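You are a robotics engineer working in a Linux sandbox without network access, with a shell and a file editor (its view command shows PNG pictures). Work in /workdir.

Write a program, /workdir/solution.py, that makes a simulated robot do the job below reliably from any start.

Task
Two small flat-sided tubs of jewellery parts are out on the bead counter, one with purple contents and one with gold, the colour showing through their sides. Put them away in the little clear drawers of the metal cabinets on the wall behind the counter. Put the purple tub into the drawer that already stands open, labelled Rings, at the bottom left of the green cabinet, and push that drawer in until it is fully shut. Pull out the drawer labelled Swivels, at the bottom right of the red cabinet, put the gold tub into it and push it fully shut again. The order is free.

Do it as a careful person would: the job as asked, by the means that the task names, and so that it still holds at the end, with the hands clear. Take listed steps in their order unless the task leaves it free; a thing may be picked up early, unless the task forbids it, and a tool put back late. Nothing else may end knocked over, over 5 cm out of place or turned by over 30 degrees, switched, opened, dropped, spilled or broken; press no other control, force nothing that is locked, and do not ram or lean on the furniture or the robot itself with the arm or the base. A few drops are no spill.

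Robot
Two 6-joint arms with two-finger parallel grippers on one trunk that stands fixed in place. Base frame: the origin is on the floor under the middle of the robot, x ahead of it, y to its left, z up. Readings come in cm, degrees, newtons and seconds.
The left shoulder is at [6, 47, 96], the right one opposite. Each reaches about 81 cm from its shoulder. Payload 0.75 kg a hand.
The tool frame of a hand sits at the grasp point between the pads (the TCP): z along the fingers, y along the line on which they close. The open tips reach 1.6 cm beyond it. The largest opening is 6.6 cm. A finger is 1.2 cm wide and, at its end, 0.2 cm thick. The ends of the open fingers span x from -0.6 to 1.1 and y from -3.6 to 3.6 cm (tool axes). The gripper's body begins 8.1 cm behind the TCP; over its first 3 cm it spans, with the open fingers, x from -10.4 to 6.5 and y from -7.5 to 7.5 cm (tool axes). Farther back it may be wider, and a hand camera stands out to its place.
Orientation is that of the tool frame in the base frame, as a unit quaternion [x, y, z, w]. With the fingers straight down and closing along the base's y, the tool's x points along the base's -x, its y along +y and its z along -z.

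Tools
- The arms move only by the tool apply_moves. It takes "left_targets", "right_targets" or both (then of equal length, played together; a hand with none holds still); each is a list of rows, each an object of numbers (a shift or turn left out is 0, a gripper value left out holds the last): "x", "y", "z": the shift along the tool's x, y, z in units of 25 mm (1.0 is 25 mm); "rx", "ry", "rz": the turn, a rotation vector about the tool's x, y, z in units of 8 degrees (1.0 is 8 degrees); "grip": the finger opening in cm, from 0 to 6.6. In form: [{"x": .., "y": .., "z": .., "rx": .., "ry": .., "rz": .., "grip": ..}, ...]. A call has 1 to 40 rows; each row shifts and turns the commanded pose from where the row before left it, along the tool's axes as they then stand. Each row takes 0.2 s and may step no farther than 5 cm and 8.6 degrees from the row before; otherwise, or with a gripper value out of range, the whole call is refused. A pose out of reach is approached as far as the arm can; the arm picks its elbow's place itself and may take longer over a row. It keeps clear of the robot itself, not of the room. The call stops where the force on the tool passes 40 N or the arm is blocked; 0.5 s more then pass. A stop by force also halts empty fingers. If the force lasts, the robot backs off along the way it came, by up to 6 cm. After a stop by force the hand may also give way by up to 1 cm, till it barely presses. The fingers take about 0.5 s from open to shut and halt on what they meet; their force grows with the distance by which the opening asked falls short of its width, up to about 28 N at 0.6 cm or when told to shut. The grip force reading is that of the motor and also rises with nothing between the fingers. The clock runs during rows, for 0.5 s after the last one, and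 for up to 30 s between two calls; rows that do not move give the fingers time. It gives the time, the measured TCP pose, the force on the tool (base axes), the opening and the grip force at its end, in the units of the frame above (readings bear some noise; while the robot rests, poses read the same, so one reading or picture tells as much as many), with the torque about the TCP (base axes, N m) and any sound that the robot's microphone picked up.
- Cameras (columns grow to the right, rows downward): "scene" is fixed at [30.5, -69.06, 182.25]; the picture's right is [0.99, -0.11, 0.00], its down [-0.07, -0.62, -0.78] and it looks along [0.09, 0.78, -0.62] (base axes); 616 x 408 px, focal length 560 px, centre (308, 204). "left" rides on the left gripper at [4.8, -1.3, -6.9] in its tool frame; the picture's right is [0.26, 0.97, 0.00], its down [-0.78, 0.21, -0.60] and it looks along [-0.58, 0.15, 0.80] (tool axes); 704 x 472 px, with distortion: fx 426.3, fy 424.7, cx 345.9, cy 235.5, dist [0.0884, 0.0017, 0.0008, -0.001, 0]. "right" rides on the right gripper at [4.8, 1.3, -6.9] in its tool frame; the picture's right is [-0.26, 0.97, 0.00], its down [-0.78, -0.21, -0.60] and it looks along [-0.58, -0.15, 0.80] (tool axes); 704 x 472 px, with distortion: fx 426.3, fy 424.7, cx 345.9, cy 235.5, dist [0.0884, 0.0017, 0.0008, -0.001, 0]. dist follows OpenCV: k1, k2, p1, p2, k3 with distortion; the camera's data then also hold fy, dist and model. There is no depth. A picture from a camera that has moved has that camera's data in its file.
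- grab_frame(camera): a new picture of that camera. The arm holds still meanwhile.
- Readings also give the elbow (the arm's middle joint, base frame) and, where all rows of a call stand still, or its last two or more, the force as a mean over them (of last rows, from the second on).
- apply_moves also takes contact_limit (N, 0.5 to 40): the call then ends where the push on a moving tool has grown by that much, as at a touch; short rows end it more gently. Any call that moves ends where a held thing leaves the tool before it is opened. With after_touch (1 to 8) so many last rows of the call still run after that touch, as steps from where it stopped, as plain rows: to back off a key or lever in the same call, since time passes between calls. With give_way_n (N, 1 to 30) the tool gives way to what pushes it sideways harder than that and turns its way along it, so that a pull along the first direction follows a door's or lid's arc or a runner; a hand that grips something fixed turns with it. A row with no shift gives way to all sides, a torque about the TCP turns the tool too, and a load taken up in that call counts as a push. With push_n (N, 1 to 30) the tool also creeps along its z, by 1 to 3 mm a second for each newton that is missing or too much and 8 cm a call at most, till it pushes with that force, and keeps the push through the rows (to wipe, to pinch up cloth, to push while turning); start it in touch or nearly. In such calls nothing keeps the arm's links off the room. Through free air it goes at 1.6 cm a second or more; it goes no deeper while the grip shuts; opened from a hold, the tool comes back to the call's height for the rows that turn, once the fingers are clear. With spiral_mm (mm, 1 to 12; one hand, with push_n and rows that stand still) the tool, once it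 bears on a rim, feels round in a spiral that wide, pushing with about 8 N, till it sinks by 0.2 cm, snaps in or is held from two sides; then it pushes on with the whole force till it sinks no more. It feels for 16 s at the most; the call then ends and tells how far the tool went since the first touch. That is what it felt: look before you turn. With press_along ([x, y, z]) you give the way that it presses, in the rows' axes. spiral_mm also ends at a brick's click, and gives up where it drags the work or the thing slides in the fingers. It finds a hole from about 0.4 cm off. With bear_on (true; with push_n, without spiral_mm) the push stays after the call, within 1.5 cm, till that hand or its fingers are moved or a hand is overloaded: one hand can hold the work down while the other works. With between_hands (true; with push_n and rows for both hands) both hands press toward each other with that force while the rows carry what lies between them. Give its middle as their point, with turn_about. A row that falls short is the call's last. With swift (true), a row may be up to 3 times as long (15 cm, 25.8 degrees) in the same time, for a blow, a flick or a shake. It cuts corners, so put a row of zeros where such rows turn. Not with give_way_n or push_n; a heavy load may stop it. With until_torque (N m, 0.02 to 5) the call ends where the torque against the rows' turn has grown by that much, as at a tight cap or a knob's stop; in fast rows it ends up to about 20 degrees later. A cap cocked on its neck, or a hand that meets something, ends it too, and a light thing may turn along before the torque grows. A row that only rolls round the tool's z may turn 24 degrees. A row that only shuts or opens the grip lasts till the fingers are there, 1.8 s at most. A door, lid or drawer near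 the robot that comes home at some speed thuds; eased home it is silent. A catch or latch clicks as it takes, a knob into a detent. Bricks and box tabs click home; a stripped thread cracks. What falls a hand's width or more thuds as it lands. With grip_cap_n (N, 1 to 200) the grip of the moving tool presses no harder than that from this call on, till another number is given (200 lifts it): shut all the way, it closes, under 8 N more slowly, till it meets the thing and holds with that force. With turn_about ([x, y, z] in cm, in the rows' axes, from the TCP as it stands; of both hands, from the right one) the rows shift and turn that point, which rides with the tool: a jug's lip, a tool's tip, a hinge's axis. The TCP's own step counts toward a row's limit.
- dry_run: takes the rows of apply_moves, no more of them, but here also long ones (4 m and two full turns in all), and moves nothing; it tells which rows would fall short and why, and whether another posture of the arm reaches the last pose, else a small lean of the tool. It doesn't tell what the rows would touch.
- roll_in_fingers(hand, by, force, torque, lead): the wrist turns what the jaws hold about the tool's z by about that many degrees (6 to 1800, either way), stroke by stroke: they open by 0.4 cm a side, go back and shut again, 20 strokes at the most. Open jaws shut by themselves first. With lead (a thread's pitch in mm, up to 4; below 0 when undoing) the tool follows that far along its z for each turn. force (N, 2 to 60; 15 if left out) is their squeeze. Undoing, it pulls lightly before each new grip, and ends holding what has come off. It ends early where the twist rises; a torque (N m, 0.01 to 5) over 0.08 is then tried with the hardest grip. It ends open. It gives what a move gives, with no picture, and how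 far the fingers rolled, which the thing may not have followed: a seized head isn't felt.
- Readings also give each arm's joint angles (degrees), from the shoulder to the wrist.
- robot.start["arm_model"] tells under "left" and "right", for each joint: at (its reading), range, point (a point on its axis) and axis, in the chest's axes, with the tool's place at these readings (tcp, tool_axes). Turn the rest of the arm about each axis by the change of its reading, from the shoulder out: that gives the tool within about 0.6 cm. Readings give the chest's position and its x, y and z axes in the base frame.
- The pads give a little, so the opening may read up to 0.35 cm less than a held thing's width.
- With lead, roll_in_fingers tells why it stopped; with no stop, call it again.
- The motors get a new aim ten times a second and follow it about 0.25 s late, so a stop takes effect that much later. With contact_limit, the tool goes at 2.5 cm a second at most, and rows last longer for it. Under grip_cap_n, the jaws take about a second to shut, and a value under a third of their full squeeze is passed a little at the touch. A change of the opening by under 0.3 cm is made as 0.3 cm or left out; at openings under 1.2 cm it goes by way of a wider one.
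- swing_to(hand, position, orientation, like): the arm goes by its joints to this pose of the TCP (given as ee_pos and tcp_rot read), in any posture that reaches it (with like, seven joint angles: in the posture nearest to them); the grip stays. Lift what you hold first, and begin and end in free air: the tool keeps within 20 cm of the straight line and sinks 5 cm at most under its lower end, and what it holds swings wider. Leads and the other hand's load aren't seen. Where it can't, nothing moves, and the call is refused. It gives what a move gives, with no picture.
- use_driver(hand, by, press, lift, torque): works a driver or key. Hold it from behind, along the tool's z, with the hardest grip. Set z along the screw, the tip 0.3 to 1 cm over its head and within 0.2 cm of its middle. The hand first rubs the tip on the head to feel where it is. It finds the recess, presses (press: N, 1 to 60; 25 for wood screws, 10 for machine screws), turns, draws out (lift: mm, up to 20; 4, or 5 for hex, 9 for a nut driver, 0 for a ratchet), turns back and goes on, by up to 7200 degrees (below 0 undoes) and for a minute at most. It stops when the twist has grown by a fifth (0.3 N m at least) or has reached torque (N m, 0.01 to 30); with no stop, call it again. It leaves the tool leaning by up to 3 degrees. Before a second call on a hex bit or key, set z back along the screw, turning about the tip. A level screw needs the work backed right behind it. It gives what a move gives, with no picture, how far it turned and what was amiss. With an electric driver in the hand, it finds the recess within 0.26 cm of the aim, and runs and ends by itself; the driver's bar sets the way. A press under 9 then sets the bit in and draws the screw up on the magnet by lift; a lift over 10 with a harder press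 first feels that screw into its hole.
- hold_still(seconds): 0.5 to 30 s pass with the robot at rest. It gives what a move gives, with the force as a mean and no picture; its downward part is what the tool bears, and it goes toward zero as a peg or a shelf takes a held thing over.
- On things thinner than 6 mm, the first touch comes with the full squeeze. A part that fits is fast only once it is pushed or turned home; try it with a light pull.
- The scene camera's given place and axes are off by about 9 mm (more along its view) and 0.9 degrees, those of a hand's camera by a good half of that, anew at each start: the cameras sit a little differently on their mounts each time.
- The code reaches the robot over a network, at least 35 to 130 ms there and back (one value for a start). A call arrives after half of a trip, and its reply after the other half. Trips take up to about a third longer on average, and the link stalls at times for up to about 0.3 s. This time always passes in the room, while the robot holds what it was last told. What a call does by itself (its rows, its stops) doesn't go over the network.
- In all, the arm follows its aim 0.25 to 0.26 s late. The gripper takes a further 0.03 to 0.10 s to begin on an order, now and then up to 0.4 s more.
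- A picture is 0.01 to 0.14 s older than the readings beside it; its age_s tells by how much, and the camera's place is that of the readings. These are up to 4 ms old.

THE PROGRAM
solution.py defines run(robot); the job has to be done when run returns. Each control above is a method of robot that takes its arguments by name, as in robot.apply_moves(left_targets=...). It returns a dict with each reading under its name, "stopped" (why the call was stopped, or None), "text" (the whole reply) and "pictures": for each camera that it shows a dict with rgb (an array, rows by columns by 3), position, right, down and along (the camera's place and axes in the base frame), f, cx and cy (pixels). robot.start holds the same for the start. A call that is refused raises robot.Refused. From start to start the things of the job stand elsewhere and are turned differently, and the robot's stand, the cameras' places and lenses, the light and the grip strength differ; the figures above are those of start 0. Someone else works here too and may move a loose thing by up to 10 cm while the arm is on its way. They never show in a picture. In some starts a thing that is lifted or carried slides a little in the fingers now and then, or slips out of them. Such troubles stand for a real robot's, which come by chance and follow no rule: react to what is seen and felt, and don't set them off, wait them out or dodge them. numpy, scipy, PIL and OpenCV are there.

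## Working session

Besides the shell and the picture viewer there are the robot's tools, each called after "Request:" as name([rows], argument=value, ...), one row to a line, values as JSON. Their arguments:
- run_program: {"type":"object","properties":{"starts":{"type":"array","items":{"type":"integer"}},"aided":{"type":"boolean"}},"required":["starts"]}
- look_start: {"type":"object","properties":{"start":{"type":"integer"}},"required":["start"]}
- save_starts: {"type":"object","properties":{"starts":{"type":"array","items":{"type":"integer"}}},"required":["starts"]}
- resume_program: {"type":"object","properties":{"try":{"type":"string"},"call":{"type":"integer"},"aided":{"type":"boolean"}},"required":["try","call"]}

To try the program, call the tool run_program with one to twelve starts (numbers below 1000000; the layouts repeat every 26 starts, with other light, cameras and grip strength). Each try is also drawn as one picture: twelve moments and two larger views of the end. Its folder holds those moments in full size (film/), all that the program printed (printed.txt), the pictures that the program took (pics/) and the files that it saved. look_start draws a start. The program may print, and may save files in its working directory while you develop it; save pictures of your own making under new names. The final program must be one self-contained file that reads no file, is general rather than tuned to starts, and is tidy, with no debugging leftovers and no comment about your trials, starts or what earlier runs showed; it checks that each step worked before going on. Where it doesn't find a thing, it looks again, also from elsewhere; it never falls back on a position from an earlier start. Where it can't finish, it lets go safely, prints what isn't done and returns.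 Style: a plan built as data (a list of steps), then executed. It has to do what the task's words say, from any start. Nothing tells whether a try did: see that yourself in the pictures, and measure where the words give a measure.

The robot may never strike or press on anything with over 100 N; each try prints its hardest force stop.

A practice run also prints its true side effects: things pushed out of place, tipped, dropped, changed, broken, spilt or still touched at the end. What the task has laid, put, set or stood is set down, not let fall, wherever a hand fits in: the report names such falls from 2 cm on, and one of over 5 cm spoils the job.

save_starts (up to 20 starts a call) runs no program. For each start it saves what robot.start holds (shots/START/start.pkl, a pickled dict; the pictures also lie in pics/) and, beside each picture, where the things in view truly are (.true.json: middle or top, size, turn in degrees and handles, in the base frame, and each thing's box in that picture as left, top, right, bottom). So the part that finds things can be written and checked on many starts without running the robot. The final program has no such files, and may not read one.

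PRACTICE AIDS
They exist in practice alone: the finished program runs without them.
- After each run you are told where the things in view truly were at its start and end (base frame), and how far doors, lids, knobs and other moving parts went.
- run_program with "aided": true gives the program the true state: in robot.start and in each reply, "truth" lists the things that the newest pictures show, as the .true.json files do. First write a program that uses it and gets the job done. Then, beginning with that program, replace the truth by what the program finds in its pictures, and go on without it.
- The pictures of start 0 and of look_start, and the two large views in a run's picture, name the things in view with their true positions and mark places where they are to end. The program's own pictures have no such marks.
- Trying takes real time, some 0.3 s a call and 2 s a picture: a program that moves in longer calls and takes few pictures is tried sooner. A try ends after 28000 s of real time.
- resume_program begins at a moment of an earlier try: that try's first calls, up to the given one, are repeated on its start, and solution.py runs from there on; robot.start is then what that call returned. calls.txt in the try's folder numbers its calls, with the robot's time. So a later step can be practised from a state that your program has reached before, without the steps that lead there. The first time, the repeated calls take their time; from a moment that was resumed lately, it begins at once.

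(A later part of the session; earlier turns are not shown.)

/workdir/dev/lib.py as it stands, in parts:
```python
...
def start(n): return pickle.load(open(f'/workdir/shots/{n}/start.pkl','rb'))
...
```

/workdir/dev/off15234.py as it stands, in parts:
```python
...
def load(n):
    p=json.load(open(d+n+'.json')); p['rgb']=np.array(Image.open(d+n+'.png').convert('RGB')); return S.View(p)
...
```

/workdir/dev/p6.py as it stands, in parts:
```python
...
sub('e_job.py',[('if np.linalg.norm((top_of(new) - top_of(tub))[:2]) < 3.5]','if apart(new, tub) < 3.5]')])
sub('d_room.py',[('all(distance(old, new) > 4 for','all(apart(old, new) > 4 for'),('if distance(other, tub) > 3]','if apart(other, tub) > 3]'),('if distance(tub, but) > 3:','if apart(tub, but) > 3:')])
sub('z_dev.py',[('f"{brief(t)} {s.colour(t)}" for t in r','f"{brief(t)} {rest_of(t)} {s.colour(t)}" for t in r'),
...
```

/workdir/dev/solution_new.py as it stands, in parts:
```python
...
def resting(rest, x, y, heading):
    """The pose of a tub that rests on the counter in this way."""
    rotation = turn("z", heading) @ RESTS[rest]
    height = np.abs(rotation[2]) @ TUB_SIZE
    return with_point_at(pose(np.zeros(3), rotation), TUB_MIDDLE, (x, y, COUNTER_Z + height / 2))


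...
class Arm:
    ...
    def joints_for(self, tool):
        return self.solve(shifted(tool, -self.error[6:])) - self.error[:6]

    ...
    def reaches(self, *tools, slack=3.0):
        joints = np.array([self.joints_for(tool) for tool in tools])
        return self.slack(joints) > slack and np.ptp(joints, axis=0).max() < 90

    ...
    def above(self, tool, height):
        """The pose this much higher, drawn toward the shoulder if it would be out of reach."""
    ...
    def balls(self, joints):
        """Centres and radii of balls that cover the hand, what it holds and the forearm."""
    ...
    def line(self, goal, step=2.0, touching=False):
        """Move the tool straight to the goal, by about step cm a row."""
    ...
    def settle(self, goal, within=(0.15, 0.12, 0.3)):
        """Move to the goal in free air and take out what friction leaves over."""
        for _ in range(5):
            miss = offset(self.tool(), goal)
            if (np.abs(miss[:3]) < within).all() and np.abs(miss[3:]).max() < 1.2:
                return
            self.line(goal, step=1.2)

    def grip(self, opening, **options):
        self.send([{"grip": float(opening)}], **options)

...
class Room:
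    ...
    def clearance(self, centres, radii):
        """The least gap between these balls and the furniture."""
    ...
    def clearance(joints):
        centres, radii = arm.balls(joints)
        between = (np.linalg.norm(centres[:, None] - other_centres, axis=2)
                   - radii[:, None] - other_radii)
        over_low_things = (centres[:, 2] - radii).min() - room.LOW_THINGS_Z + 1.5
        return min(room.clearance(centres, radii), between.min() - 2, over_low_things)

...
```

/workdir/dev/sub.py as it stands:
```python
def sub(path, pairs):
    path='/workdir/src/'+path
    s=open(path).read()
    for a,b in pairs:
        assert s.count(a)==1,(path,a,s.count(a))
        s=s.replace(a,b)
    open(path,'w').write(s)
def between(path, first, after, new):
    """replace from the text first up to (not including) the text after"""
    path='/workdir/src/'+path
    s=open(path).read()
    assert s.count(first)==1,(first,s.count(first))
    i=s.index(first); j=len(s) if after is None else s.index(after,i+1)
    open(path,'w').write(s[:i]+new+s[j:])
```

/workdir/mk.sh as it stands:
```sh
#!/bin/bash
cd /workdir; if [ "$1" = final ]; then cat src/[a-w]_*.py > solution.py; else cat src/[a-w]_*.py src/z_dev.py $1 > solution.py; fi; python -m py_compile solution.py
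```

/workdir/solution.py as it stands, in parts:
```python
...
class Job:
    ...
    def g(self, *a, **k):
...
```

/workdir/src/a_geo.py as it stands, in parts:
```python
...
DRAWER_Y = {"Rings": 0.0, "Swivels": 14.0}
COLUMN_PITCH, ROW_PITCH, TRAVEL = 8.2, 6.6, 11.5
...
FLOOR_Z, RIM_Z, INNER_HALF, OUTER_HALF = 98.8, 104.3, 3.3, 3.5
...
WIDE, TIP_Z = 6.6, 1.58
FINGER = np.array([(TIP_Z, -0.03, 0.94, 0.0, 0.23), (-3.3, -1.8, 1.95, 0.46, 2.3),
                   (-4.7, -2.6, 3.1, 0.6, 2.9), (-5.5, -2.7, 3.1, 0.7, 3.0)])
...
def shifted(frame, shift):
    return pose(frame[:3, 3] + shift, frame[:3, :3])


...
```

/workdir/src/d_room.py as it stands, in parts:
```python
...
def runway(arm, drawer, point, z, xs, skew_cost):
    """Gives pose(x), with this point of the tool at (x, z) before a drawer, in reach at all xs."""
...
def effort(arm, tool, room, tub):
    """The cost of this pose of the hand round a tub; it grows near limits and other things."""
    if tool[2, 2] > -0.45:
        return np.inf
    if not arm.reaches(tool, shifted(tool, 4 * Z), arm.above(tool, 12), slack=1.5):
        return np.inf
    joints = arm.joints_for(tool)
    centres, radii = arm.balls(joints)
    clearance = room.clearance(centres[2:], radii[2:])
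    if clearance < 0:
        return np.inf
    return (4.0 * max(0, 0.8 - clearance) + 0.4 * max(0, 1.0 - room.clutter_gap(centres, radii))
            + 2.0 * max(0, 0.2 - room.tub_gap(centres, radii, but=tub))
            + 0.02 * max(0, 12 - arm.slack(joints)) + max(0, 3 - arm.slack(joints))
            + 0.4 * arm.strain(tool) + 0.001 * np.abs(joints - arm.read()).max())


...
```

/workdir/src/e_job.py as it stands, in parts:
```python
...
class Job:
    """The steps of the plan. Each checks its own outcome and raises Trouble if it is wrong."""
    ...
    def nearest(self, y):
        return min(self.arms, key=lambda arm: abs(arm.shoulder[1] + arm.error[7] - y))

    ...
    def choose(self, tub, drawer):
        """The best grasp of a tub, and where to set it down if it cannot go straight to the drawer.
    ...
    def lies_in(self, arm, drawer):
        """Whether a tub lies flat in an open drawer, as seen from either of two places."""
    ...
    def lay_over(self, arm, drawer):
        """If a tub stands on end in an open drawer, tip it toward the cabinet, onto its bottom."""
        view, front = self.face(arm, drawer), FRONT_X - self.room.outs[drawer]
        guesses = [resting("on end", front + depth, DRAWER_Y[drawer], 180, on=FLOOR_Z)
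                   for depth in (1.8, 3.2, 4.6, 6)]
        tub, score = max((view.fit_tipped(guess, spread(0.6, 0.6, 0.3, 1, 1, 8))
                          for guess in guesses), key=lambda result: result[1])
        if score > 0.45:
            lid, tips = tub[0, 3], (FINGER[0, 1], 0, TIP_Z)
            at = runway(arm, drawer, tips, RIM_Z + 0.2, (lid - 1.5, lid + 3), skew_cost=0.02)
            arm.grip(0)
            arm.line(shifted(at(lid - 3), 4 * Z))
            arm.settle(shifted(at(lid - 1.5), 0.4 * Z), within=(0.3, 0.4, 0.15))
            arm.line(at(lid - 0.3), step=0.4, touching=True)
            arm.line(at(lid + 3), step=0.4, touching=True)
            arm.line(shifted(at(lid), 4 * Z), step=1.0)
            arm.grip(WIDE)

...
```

Request:
resume_program(try="035_start15234", call=105, aided=true)

```text
start 15234: the program ran to its end; ended at 2606 s after 954 calls; force stops 6, the hardest at 48 N; side effects: none; picture: runs/041_start15234/film.png
truly, at the start (base frame, cm): rings tub middle [36.6, -18.8, 87.4], turned -92.0 degrees; rings compartment top [59.6, -12.8, 98.8], turned -90.0 degrees; rings drawer middle [61.4, -12.8, 100.4], slid to 11.5 (shut 0.0, open 11.5); swivels drawer middle [72.9, 1.2, 100.4], slid to 0.0 (shut 0.0, open 11.5); swivels tub middle [39.1, -10.9, 87.4], turned 178.0 degrees; kettle lid middle [41.1, -43.5, 107.5], turned to -0.0 degrees (shut 0.0, open 82.0); kettle middle [41.0, -46.3, 97.4], turned -90.0 degrees; kettle switch middle [31.3, -48.7, 89.8], turned to 0.0 degrees (shut 0.0, open 14.0); spare jar cap middle [38.0, 61.0, 94.1], turned -90.0 degrees; sequin bowl middle [42.4, 43.0, 88.8], turned 0.0 degrees; spare jar middle [38.0, 61.0, 90.2], turned -90.0 degrees; kettle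 base middle [41.0, -43.2, 87.1], turned -90.0 degrees; glass gravel jar cap middle [38.0, 73.0, 94.1], turned -90.0 degrees; sequin spoon middle [40.4, 29.0, 86.7], turned 0.0 degrees; glass gravel jar middle [38.0, 73.0, 90.2], turned -90.0 degrees; portion cup middle [40.4, 19.0, 89.3], turned 0.0 degrees
truly, at the end (base frame, cm): rings tub middle [70.7, -12.8, 100.3], turned -88.0 degrees; rings compartment top [71.1, -12.8, 98.8], turned -90.0 degrees; rings drawer middle [72.9, -12.8, 100.4], slid to -0.0 (shut 0.0, open 11.5); swivels drawer middle [67.3, 1.2, 100.4], slid to 5.61 (shut 0.0, open 11.5); swivels tub middle [63.1, 2.0, 102.1], turned -43.0 degrees; swivels compartment top [65.5, 1.2, 98.8], turned -90.0 degrees; kettle lid middle [41.1, -43.5, 107.5], turned to -0.0 degrees (shut 0.0, open 82.0); kettle middle [41.0, -46.3, 97.4], turned -90.0 degrees; spare jar cap middle [38.0, 61.0, 94.1], turned -90.0 degrees; kettle switch middle [31.3, -48.7, 89.8], turned to 0.0 degrees (shut 0.0, open 14.0); sequin bowl middle [42.4, 43.0, 88.8], turned 0.0 degrees; spare jar middle [38.0, 61.0, 90.2], turned -90.0 degrees; kettle base middle [41.0, -43.2, 87.1], turned -90.0 degrees; glass gravel jar cap middle [38.0, 73.0, 94.1], turned -90.0 degrees; sequin spoon middle [40.4, 29.0, 86.7], turned 0.0 degrees; moons drawer middle [72.9, 42.2, 120.2], slid to 0.0 (shut 0.0, open 11.5)
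truly, parts that move: rings drawer slides from 0 (shut) to 115 (open) mm: 115 at the start, -0 to 115 on the way, -0 at the end; swivels drawer slides from 0 (shut) to 115 (open) mm: 0 at the start, 0 to 115 on the way, 56.1 at the end; kettle lid turns from 0 (shut) to 82 (open) degrees: -0 at the start, -0 to -0 on the way, -0 at the end; kettle switch turns from 0 (shut) to 14 (open) degrees: 0 at the start, 0 to 0 on the way, 0 at the end; cones drawer slides from 0 (shut) to 115 (open) mm: -0 at the start, -0 to -0 on the way, -0 at the end; tabs drawer slides from 0 (shut) to 115 (open) mm: -0 at the start, -0 to -0 on the way, -0 at the end; pom poms drawer slides from 0 (shut) to 115 (open) mm: 0 at the start, 0 to 0 on the way, 0 at the end; d rings drawer slides from 0 (shut) to 115 (open) mm: -0 at the start, -0 to -0 on the way, -0 at the end
Trying to put the gold tub into the Swivels drawer: the gold tub could not be taken.
Trying to put the gold tub into the Swivels drawer: the gold tub could not be taken.
Trying to put the gold tub into the Swivels drawer: the gold tub could not be taken.
Trying to put the gold tub into the Swivels drawer: the gold tub could not be taken.
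Trying to put the gold tub into the Swivels drawer: the gold tub could not be taken.
Trying to put the gold tub into the Swivels drawer: the gold tub could not be taken.
put the gold tub into the Swivels drawer False
Trying to shut the Swivels drawer: the left arm stopped in row 16 (left hand): the force on the tool passed its limit at 48 N (the readings are from after the stop); the commanded pose is now the measured one.
Trying to shut the Swivels drawer: the left arm stopped in row 6 (left hand): the force on the tool passed its limit at 43 N (the readings are from after the stop); the commanded pose is now the measured one.
Trying to shut the Swivels drawer: the left arm stopped in row 5 (left hand): the force on the tool passed its limit at 40 N (the readings are from after the stop); the commanded pose is now the measured one.
Trying to shut the Swivels drawer: the left arm stopped in row 6 (left hand): the force on the tool passed its limit at 42 N (the readings are from after the stop); the commanded pose is now the measured one.
Trying to shut the Swivels drawer: the left arm stopped in row 6 (left hand): the force on the tool passed its limit at 40 N (the readings are from after the stop); the commanded pose is now the measured one.
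Trying to shut the Swivels drawer: the left arm stopped in row 5 (left hand): the force on the tool passed its limit at 45 N (the readings are from after the stop); the commanded pose is now the measured one.
shut the Swivels drawer False
take the hands clear True
```

```bash
cd /workdir; cat $(ls -d runs/04* | tail -1)/dev.txt | cut -c1-190 | head -50
```

```text
 > stow gold Swivels
     TRUE rings tub [ 70.7   0.  100.3] yaw -88.0 tilt 0
     TRUE rings drawer -0.0
     TRUE swivels drawer 11.5
     TRUE swivels tub [ 58.1  15.  102.1] yaw -90.0 tilt 90
  #0 t202 locate Swivels 11.45 n338 0.70 corr [ 0.71  0.8  -0.49 -3.52  1.84  3.43]
  #0 tipped 0.90 at [ 56.73  15.01 102.1 ] h135 s90 change [ 1.89  1.01  0.15  0.    0.   -0.28]
  #0 tipped 0.92 at [ 56.78  15.02 102.04] h135 s90 change [ 0.54  1.02  0.09  0.    0.   -0.53]
  #0 tipped 0.93 at [ 56.86  15.02 101.97] h135 s90 change [-0.79  1.02  0.02  0.    0.   -0.4 ]
  #0 tipped 0.90 at [ 57.19  15.06 101.61] h135 s90 change [-1.85  1.06 -0.34  0.    0.   -0.28]
  grip 0 -> 0.0 15.7N moved [ 0.02 -0.19 -0.  ]
  touch miss [ 0.1  -0.06  0.29 -0.84 -0.09  0.41] F [-14.0, 18.1, -1.5] tip [ 56.47  14.06 104.23]
  touch miss [ 0.04 -0.06  0.27 -0.73  0.13  0.75] F [-15.5, 19.9, -2.5] tip [ 59.82  14.05 104.26]
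  > lies_in left Swivels
      TRUE swivels drawer 9.15
      TRUE swivels tub [ 61.2  14.8 102.1] yaw -76.0 tilt 90
   #1 t216 locate Swivels 10.8 n282 0.55 corr [-0.05  0.05 -0.04 -0.03 -0.15  0.08]
   #1 t216 locate Swivels 9.13 n365 0.72 corr [-0.01  0.04 -0.01 -0.03 -0.04 -0.04]
   #1 lid n23 0.27 change [-1.92  0.44 -0.01  0.11 -0.78 -0.61] at [ 60.77  14.44 101.44] h-1 s1
   #2 t220 locate Swivels 9.15 n446 0.74 corr [-0.01 -0.02 -0.05 -0.07  0.04 -0.19]
   #2 lid n31 0.36 change [-2.08  0.5  -0.04 -0.04 -0.12  2.17] at [ 60.59  14.5  101.41] h2 s0
  > find gold
   #3 scene tubs [62.68  3.94 88.66] h-0 s0 upright gold
  > pull Swivels
   #4 t225 locate Swivels 9.13 n360 0.73 corr [ 0.01  0.01  0.01  0.04 -0.05  0.03]
   grip 4.8 -> 4.78 0.1N moved [ 0.    0.09 -0.04]
   #5 t230 locate Swivels 9.07 n85 0.81 corr [ 0.01  0.03  0.04 -0.03  0.    0.  ]
   #6 t232 locate None None n38 0.68 corr [0. 0. 0. 0. 0. 0.]
   grip 0 -> 2.97 14.2N moved [0.14 0.1  0.03]
   touch miss [-0.16 -0.05 -0.09  0.16  0.17 -0.04] F [15.3, -23.7, -0.1] tip [53.54 14.05 99.54]
   grip 4.8 -> 4.78 0.2N moved [-0.13 -0.    0.08]
      TRUE swivels drawer 11.16
      TRUE swivels tub [ 59.2  14.8 102.1] yaw -76.0 tilt 90
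   #7 t243 locate Swivels 11.14 n383 0.72 corr [-0.01 -0.03  0.08 -0.09 -0.17  0.02]
  choose right style (46, -0.7) h-0 cost 0.47 STAGE upright[30.    8.   88.65] h-30 s0
  #8 t254 locate Rings 0.01 n340 0.70 corr [-0.47  0.63 -0.13 -3.13 -0.8   3.25]
     TRUE swivels drawer 10.98
     TRUE swivels tub [ 59.3  14.8 102.1] yaw -76.0 tilt 90
  #9 right tubs
  > find gold
      TRUE swivels drawer 10.97
      TRUE swivels tub [ 59.4  14.8 102.1] yaw -76.0 tilt 90
   #10 scene tubs
      TRUE swivels drawer 11.5
      TRUE swivels tub [ 58.7  14.8 102.1] yaw -76.0 tilt 90
   #11 right tubs
   #12 scene tubs
   #13 right tubs
   #14 scene tubs
   #15 left tubs
```

```bash
cd /workdir/dev; python - <<'E'
from sub import *
between('e_job.py','        if score > 0.45:\n            lid, tips','    # ---- drawers','''        if score > 0.45:
            lid, aside = tub[0, 3], (tub[1, 3] - DRAWER_Y[drawer]) * Y
            tips = (FINGER[0, 1], 0, TIP_Z)
            at = runway(arm, drawer, tips, RIM_Z + 0.3, (lid - 1.5, lid + 3.5), skew_cost=0.02)
            arm.grip(0)
            arm.line(shifted(at(lid - 3), aside + 4 * Z))
            arm.settle(shifted(at(lid - 1.5), aside + 0.4 * Z), within=(0.3, 0.4, 0.3))
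            arm.settle(shifted(at(lid - 0.7), aside), within=(0.3, 0.4, 0.15))
            for ahead, rise in ((2, 0.9), (3.5, 1.0), (0, 5)):
                arm.line(shifted(at(lid + ahead), aside + rise * Z), step=0.5, touching=True)
            arm.grip(WIDE)

''')
E
cd /workdir; cat > dev/t_layover.py <<'E'

def _run(robot):
    job = Job(robot)
    job.room.outs = {"Rings": 0.0, "Swivels": TRAVEL}
    for arm in job.arms: arm.error[7] = 12.8
    arm = job.nearest(14)
    job.lay_over(arm, "Swivels")
    print(job.lies_in(arm, "Swivels"))
E
./mk.sh dev/t_layover.py
```

```text
(no output)
```

Request:
resume_program(try="035_start15234", call=105, aided=true)

```text
start 15234: the program ran to its end; ended at 218 s after 14 calls; force stops 0; side effects: none; picture: runs/042_start15234/film.png
truly, at the start (base frame, cm): rings tub middle [36.6, -18.8, 87.4], turned -92.0 degrees; rings compartment top [59.6, -12.8, 98.8], turned -90.0 degrees; rings drawer middle [61.4, -12.8, 100.4], slid to 11.5 (shut 0.0, open 11.5); swivels drawer middle [72.9, 1.2, 100.4], slid to 0.0 (shut 0.0, open 11.5); swivels tub middle [39.1, -10.9, 87.4], turned 178.0 degrees; kettle lid middle [41.1, -43.5, 107.5], turned to -0.0 degrees (shut 0.0, open 82.0); kettle middle [41.0, -46.3, 97.4], turned -90.0 degrees; kettle switch middle [31.3, -48.7, 89.8], turned to 0.0 degrees (shut 0.0, open 14.0); spare jar cap middle [38.0, 61.0, 94.1], turned -90.0 degrees; sequin bowl middle [42.4, 43.0, 88.8], turned 0.0 degrees; spare jar middle [38.0, 61.0, 90.2], turned -90.0 degrees; kettle base middle [41.0, -43.2, 87.1], turned -90.0 degrees; glass gravel jar cap middle [38.0, 73.0, 94.1], turned -90.0 degrees; sequin spoon middle [40.4, 29.0, 86.7], turned 0.0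 degrees; glass gravel jar middle [38.0, 73.0, 90.2], turned -90.0 degrees; portion cup middle [40.4, 19.0, 89.3], turned 0.0 degrees
truly, at the end (base frame, cm): rings tub middle [70.7, -12.8, 100.3], turned -88.0 degrees; rings drawer middle [72.9, -12.8, 100.4], slid to -0.0 (shut 0.0, open 11.5); swivels drawer middle [61.5, 1.2, 100.4], slid to 11.36 (shut 0.0, open 11.5); swivels tub middle [62.6, 2.2, 100.3], turned -90.0 degrees; swivels compartment top [59.7, 1.2, 98.8], turned -90.0 degrees; kettle lid middle [41.1, -43.5, 107.5], turned to -0.0 degrees (shut 0.0, open 82.0); cones tub middle [70.1, 1.2, 106.9], turned -89.0 degrees; tabs drawer middle [72.9, 1.2, 113.6], slid to -0.0 (shut 0.0, open 11.5); cones drawer middle [72.9, 1.2, 107.0], slid to -0.0 (shut 0.0, open 11.5); bugles drawer middle [72.9, 1.2, 120.2], slid to -0.0 (shut 0.0, open 11.5); loops drawer middle [72.9, 9.4, 113.6], slid to 0.0 (shut 0.0, open 11.5); numbers tub middle [70.1, 1.2, 126.7], turned -87.0 degrees; pom poms drawer middle [72.9, 9.4, 107.0], slid to 0.0 (shut 0.0, open 11.5); d rings tub middle [70.1, 9.4, 100.3], turned -89.0 degrees; drops drawer middle [72.9, 9.4, 120.2], slid to 0.0 (shut 0.0, open 11.5); numbers drawer middle [72.9, 1.2, 126.8], slid to -0.0 (shut 0.0, open 11.5)
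truly, parts that move: rings drawer slides from 0 (shut) to 115 (open) mm: 115 at the start, -0 to 115 on the way, -0 at the end; swivels drawer slides from 0 (shut) to 115 (open) mm: 0 at the start, 0 to 115 on the way, 113.6 at the end; kettle lid turns from 0 (shut) to 82 (open) degrees: -0 at the start, -0 to -0 on the way, -0 at the end; kettle switch turns from 0 (shut) to 14 (open) degrees: 0 at the start, 0 to 0 on the way, 0 at the end; tabs drawer slides from 0 (shut) to 115 (open) mm: -0 at the start, -0 to -0 on the way, -0 at the end; bugles drawer slides from 0 (shut) to 115 (open) mm: -0 at the start, -0 to -0 on the way, -0 at the end; loops drawer slides from 0 (shut) to 115 (open) mm: 0 at the start, 0 to 0 on the way, 0 at the end; cones drawer slides from 0 (shut) to 115 (open) mm: -0 at the start, -0 to -0 on the way, -0 at the end
True
```

```bash
cd /workdir; cat $(ls -d runs/04* | tail -1)/dev.txt | cut -c1-190 | tail -n +9 | head -50
```

```text
 #0 tipped 0.92 at [ 57.18  15.06 101.61] h135 s90 change [-1.86  1.06 -0.34  0.    0.   -0.36]
 grip 0 -> 0.0 15.9N moved [ 0.05 -0.13  0.04]
 touch miss [-0.01 -0.07 -0.04 -0.09 -0.13 -0.28] F [-14.3, 19.7, -4.1] tip [ 58.8   15.09 105.56]
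 touch miss [-0.15 -0.   -0.14 -0.24 -0.03  0.13] F [-16.0, 21.0, -3.6] tip [ 60.45  15.01 105.77]
 touch miss [-0.02 -0.21  0.4  -0.86 -0.41 -0.44] F [17.0, -22.2, 2.4] tip [ 56.82  15.24 109.22]
 > lies_in left Swivels
     TRUE swivels drawer 11.36
     TRUE swivels tub [ 62.6  15.  100.3] yaw -90.0 tilt 0
  #1 t218 locate Swivels 11.33 n367 0.72 corr [-0.01  0.03  0.04 -0.03 -0.06 -0.08]
  #1 lid n86 1.00 change [ 2.21  0.98 -0.13  0.29 -1.92  0.1 ] at [ 62.7   14.98 101.32] h0 s2
```

```bash
cd /workdir; sed -i 's/view.fit_tipped(guess, spread(0.6, 0.6, 0.3, 1, 1, 8))/view.fit_tipped(guess, spread(0.6, 0.6, 0.15, 1, 1, 8))/' src/e_job.py; ./mk.sh final; cp solution.py dev/solution_new.py; cat > dev/hover_test.py <<'E'
import sys, json, glob, pickle, importlib, itertools, numpy as np
sys.path.insert(0,'/workdir/dev')
S=importlib.import_module(sys.argv[1])
np.set_printoptions(precision=2, suppress=True)
class R: start=pickle.load(open(sorted(glob.glob('/workdir/shots/*/start.pkl'))[0],'rb'))
rng=np.random.default_rng(1)
job=S.Job(R); job.room.spare[:]=20
res=[]
for k in range(int(sys.argv[2])):
    ry=rng.choice([-32.8,-22.8,-12.8,-2.8,2.2,7.2,12.2,17.2])
    for a in job.arms: a.error[7]=-ry
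    drawer=rng.choice(['Rings','Swivels'])
    job.room.outs={'Rings':11.5*(drawer=='Rings'),'Swivels':11.5*(drawer=='Swivels')}
    x,y,h=rng.uniform(42,51),rng.uniform(-10,20),rng.uniform(0,180)
    tub=S.resting('upright',x,y,h); job.room.tubs=[tub]
    try: g,spot=job.choose(tub,drawer)
    except S.Trouble: print('%6.1f %-7s %.0f %4.0f h%3.0f  none'%(ry,drawer,x,y,h)); continue
    cl=[]
    for t in (g.tool,S.shifted(g.tool,4*S.Z),g.arm.above(g.tool,8),g.arm.above(g.tool,12)):
        c,r=g.arm.balls(g.arm.joints_for(t)); cl.append(job.room.clearance(c[2:],r[2:]))
    res.append(min(cl))
    if min(cl)<0.5: print('%6.1f %-7s %.0f %4.0f h%3.0f'%(ry,drawer,x,y,h),g.arm.side,g.style,'stage' if spot is not None else 'direct',np.array(cl),'cost %.1f'%g.cost)
print(len(res),(np.array(res)<0).sum())
E
time python dev/hover_test.py solution_new 60
```

```text
  12.2 Rings   49   -1 h 82 left (38, -0.7) stage [ 1.16 -0.21 -2.25 -2.25] cost 0.1
 -22.8 Swivels 50   16 h 85 right (46, -0.7) stage [ 1.66  0.46 -1.8  -1.8 ] cost 0.1
 -32.8 Swivels 44   13 h 38 right (0, 1.0) direct [0.41 1.9  3.54 6.42] cost 3.6
 -12.8 Rings   45   -7 h 37  none
 -22.8 Swivels 49   14 h137 right (38, 1.0) stage [1.96 1.7  0.4  0.27] cost 0.1
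   7.2 Swivels 50   11 h 90 left (46, -0.7) stage [ 0.72 -0.01 -2.5  -2.5 ] cost 0.4
   7.2 Rings   50   -6 h132  none
 -22.8 Swivels 47   14 h113 right (46, -0.7) stage [ 1.66  0.38 -2.47 -2.47] cost 0.1
  -2.8 Rings   49   -9 h 80  none
 -22.8 Swivels 45   14 h109 right (46, 1.0) stage [ 0.89 -0.69 -0.91  0.57] cost 0.1
 -12.8 Swivels 49    6 h110 right (15, 1.0) direct [1.01 0.5  1.79 3.79] cost 3.7
   2.2 Rings   51   -5 h 92 left (46, -0.7) stage [ 0.4  -1.68 -2.5  -2.5 ] cost 1.7
57 6
real	3m41.618s
user	3m41.623s
sys	0m0.108s
```

```bash
cd /workdir/dev; python - <<'E'
from sub import *
sub('d_room.py',[('''    if not arm.reaches(tool, shifted(tool, 4 * Z), arm.above(tool, 12), slack=1.5):
        return np.inf
    joints = arm.joints_for(tool)
    centres, radii = arm.balls(joints)
    clearance = room.clearance(centres[2:], radii[2:])
''','''    hover = arm.above(tool, 12)
    if not arm.reaches(tool, shifted(tool, 4 * Z), hover, slack=1.5):
        return np.inf
    joints = arm.joints_for(tool)
    centres, radii = arm.balls(joints)
    way_up = centres[2:] + np.linspace(0 * Z, (hover - tool)[:3, 3], 4)[:, None]
    clearance = room.clearance(np.vstack(way_up), np.tile(radii[2:], 4))
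''')])
E
cd /workdir; ./mk.sh final; cp solution.py dev/solution_new.py; time python dev/hover_test.py solution_new 60
```

```text
  12.2 Rings   49   -1 h 82  none
 -32.8 Swivels 44   13 h 38 right (0, 1.0) direct [0.41 1.9  3.54 6.42] cost 3.6
 -12.8 Rings   45   -7 h 37  none
   7.2 Swivels 50   11 h 90  none
   7.2 Rings   50   -6 h132  none
  -2.8 Rings   49   -9 h 80  none
 -12.8 Swivels 49    6 h110 right (15, 1.0) direct [1.01 0.5  1.79 3.79] cost 3.7
   2.2 Rings   51   -5 h 92  none
54 0
real	3m4.335s
user	3m4.346s
sys	0m0.076s
```

```bash
cd /workdir; python - <<'E'
import json,glob
out={}
for s in range(26):
    for f in glob.glob(f'/workdir/shots/{s}/pics/*scene*.true.json'):
        d=json.load(open(f)); d=d if isinstance(d,list) else d.get('things',d)
        for t in d:
            if t['name']=='rings drawer': out.setdefault(t['centre'][1],[]).append(s)
for k in sorted(out): print(k,out[k])
print(15234%26)
E
./mk.sh
```

```text
-32.8 [6]
-22.8 [1, 2, 3, 7, 11, 14]
-12.8 [18, 24]
-2.8 [4, 12, 13, 19, 22, 25]
2.2 [9, 10, 20, 21, 23]
7.2 [16, 17]
12.2 [0, 5, 15]
17.2 [8]
24
```

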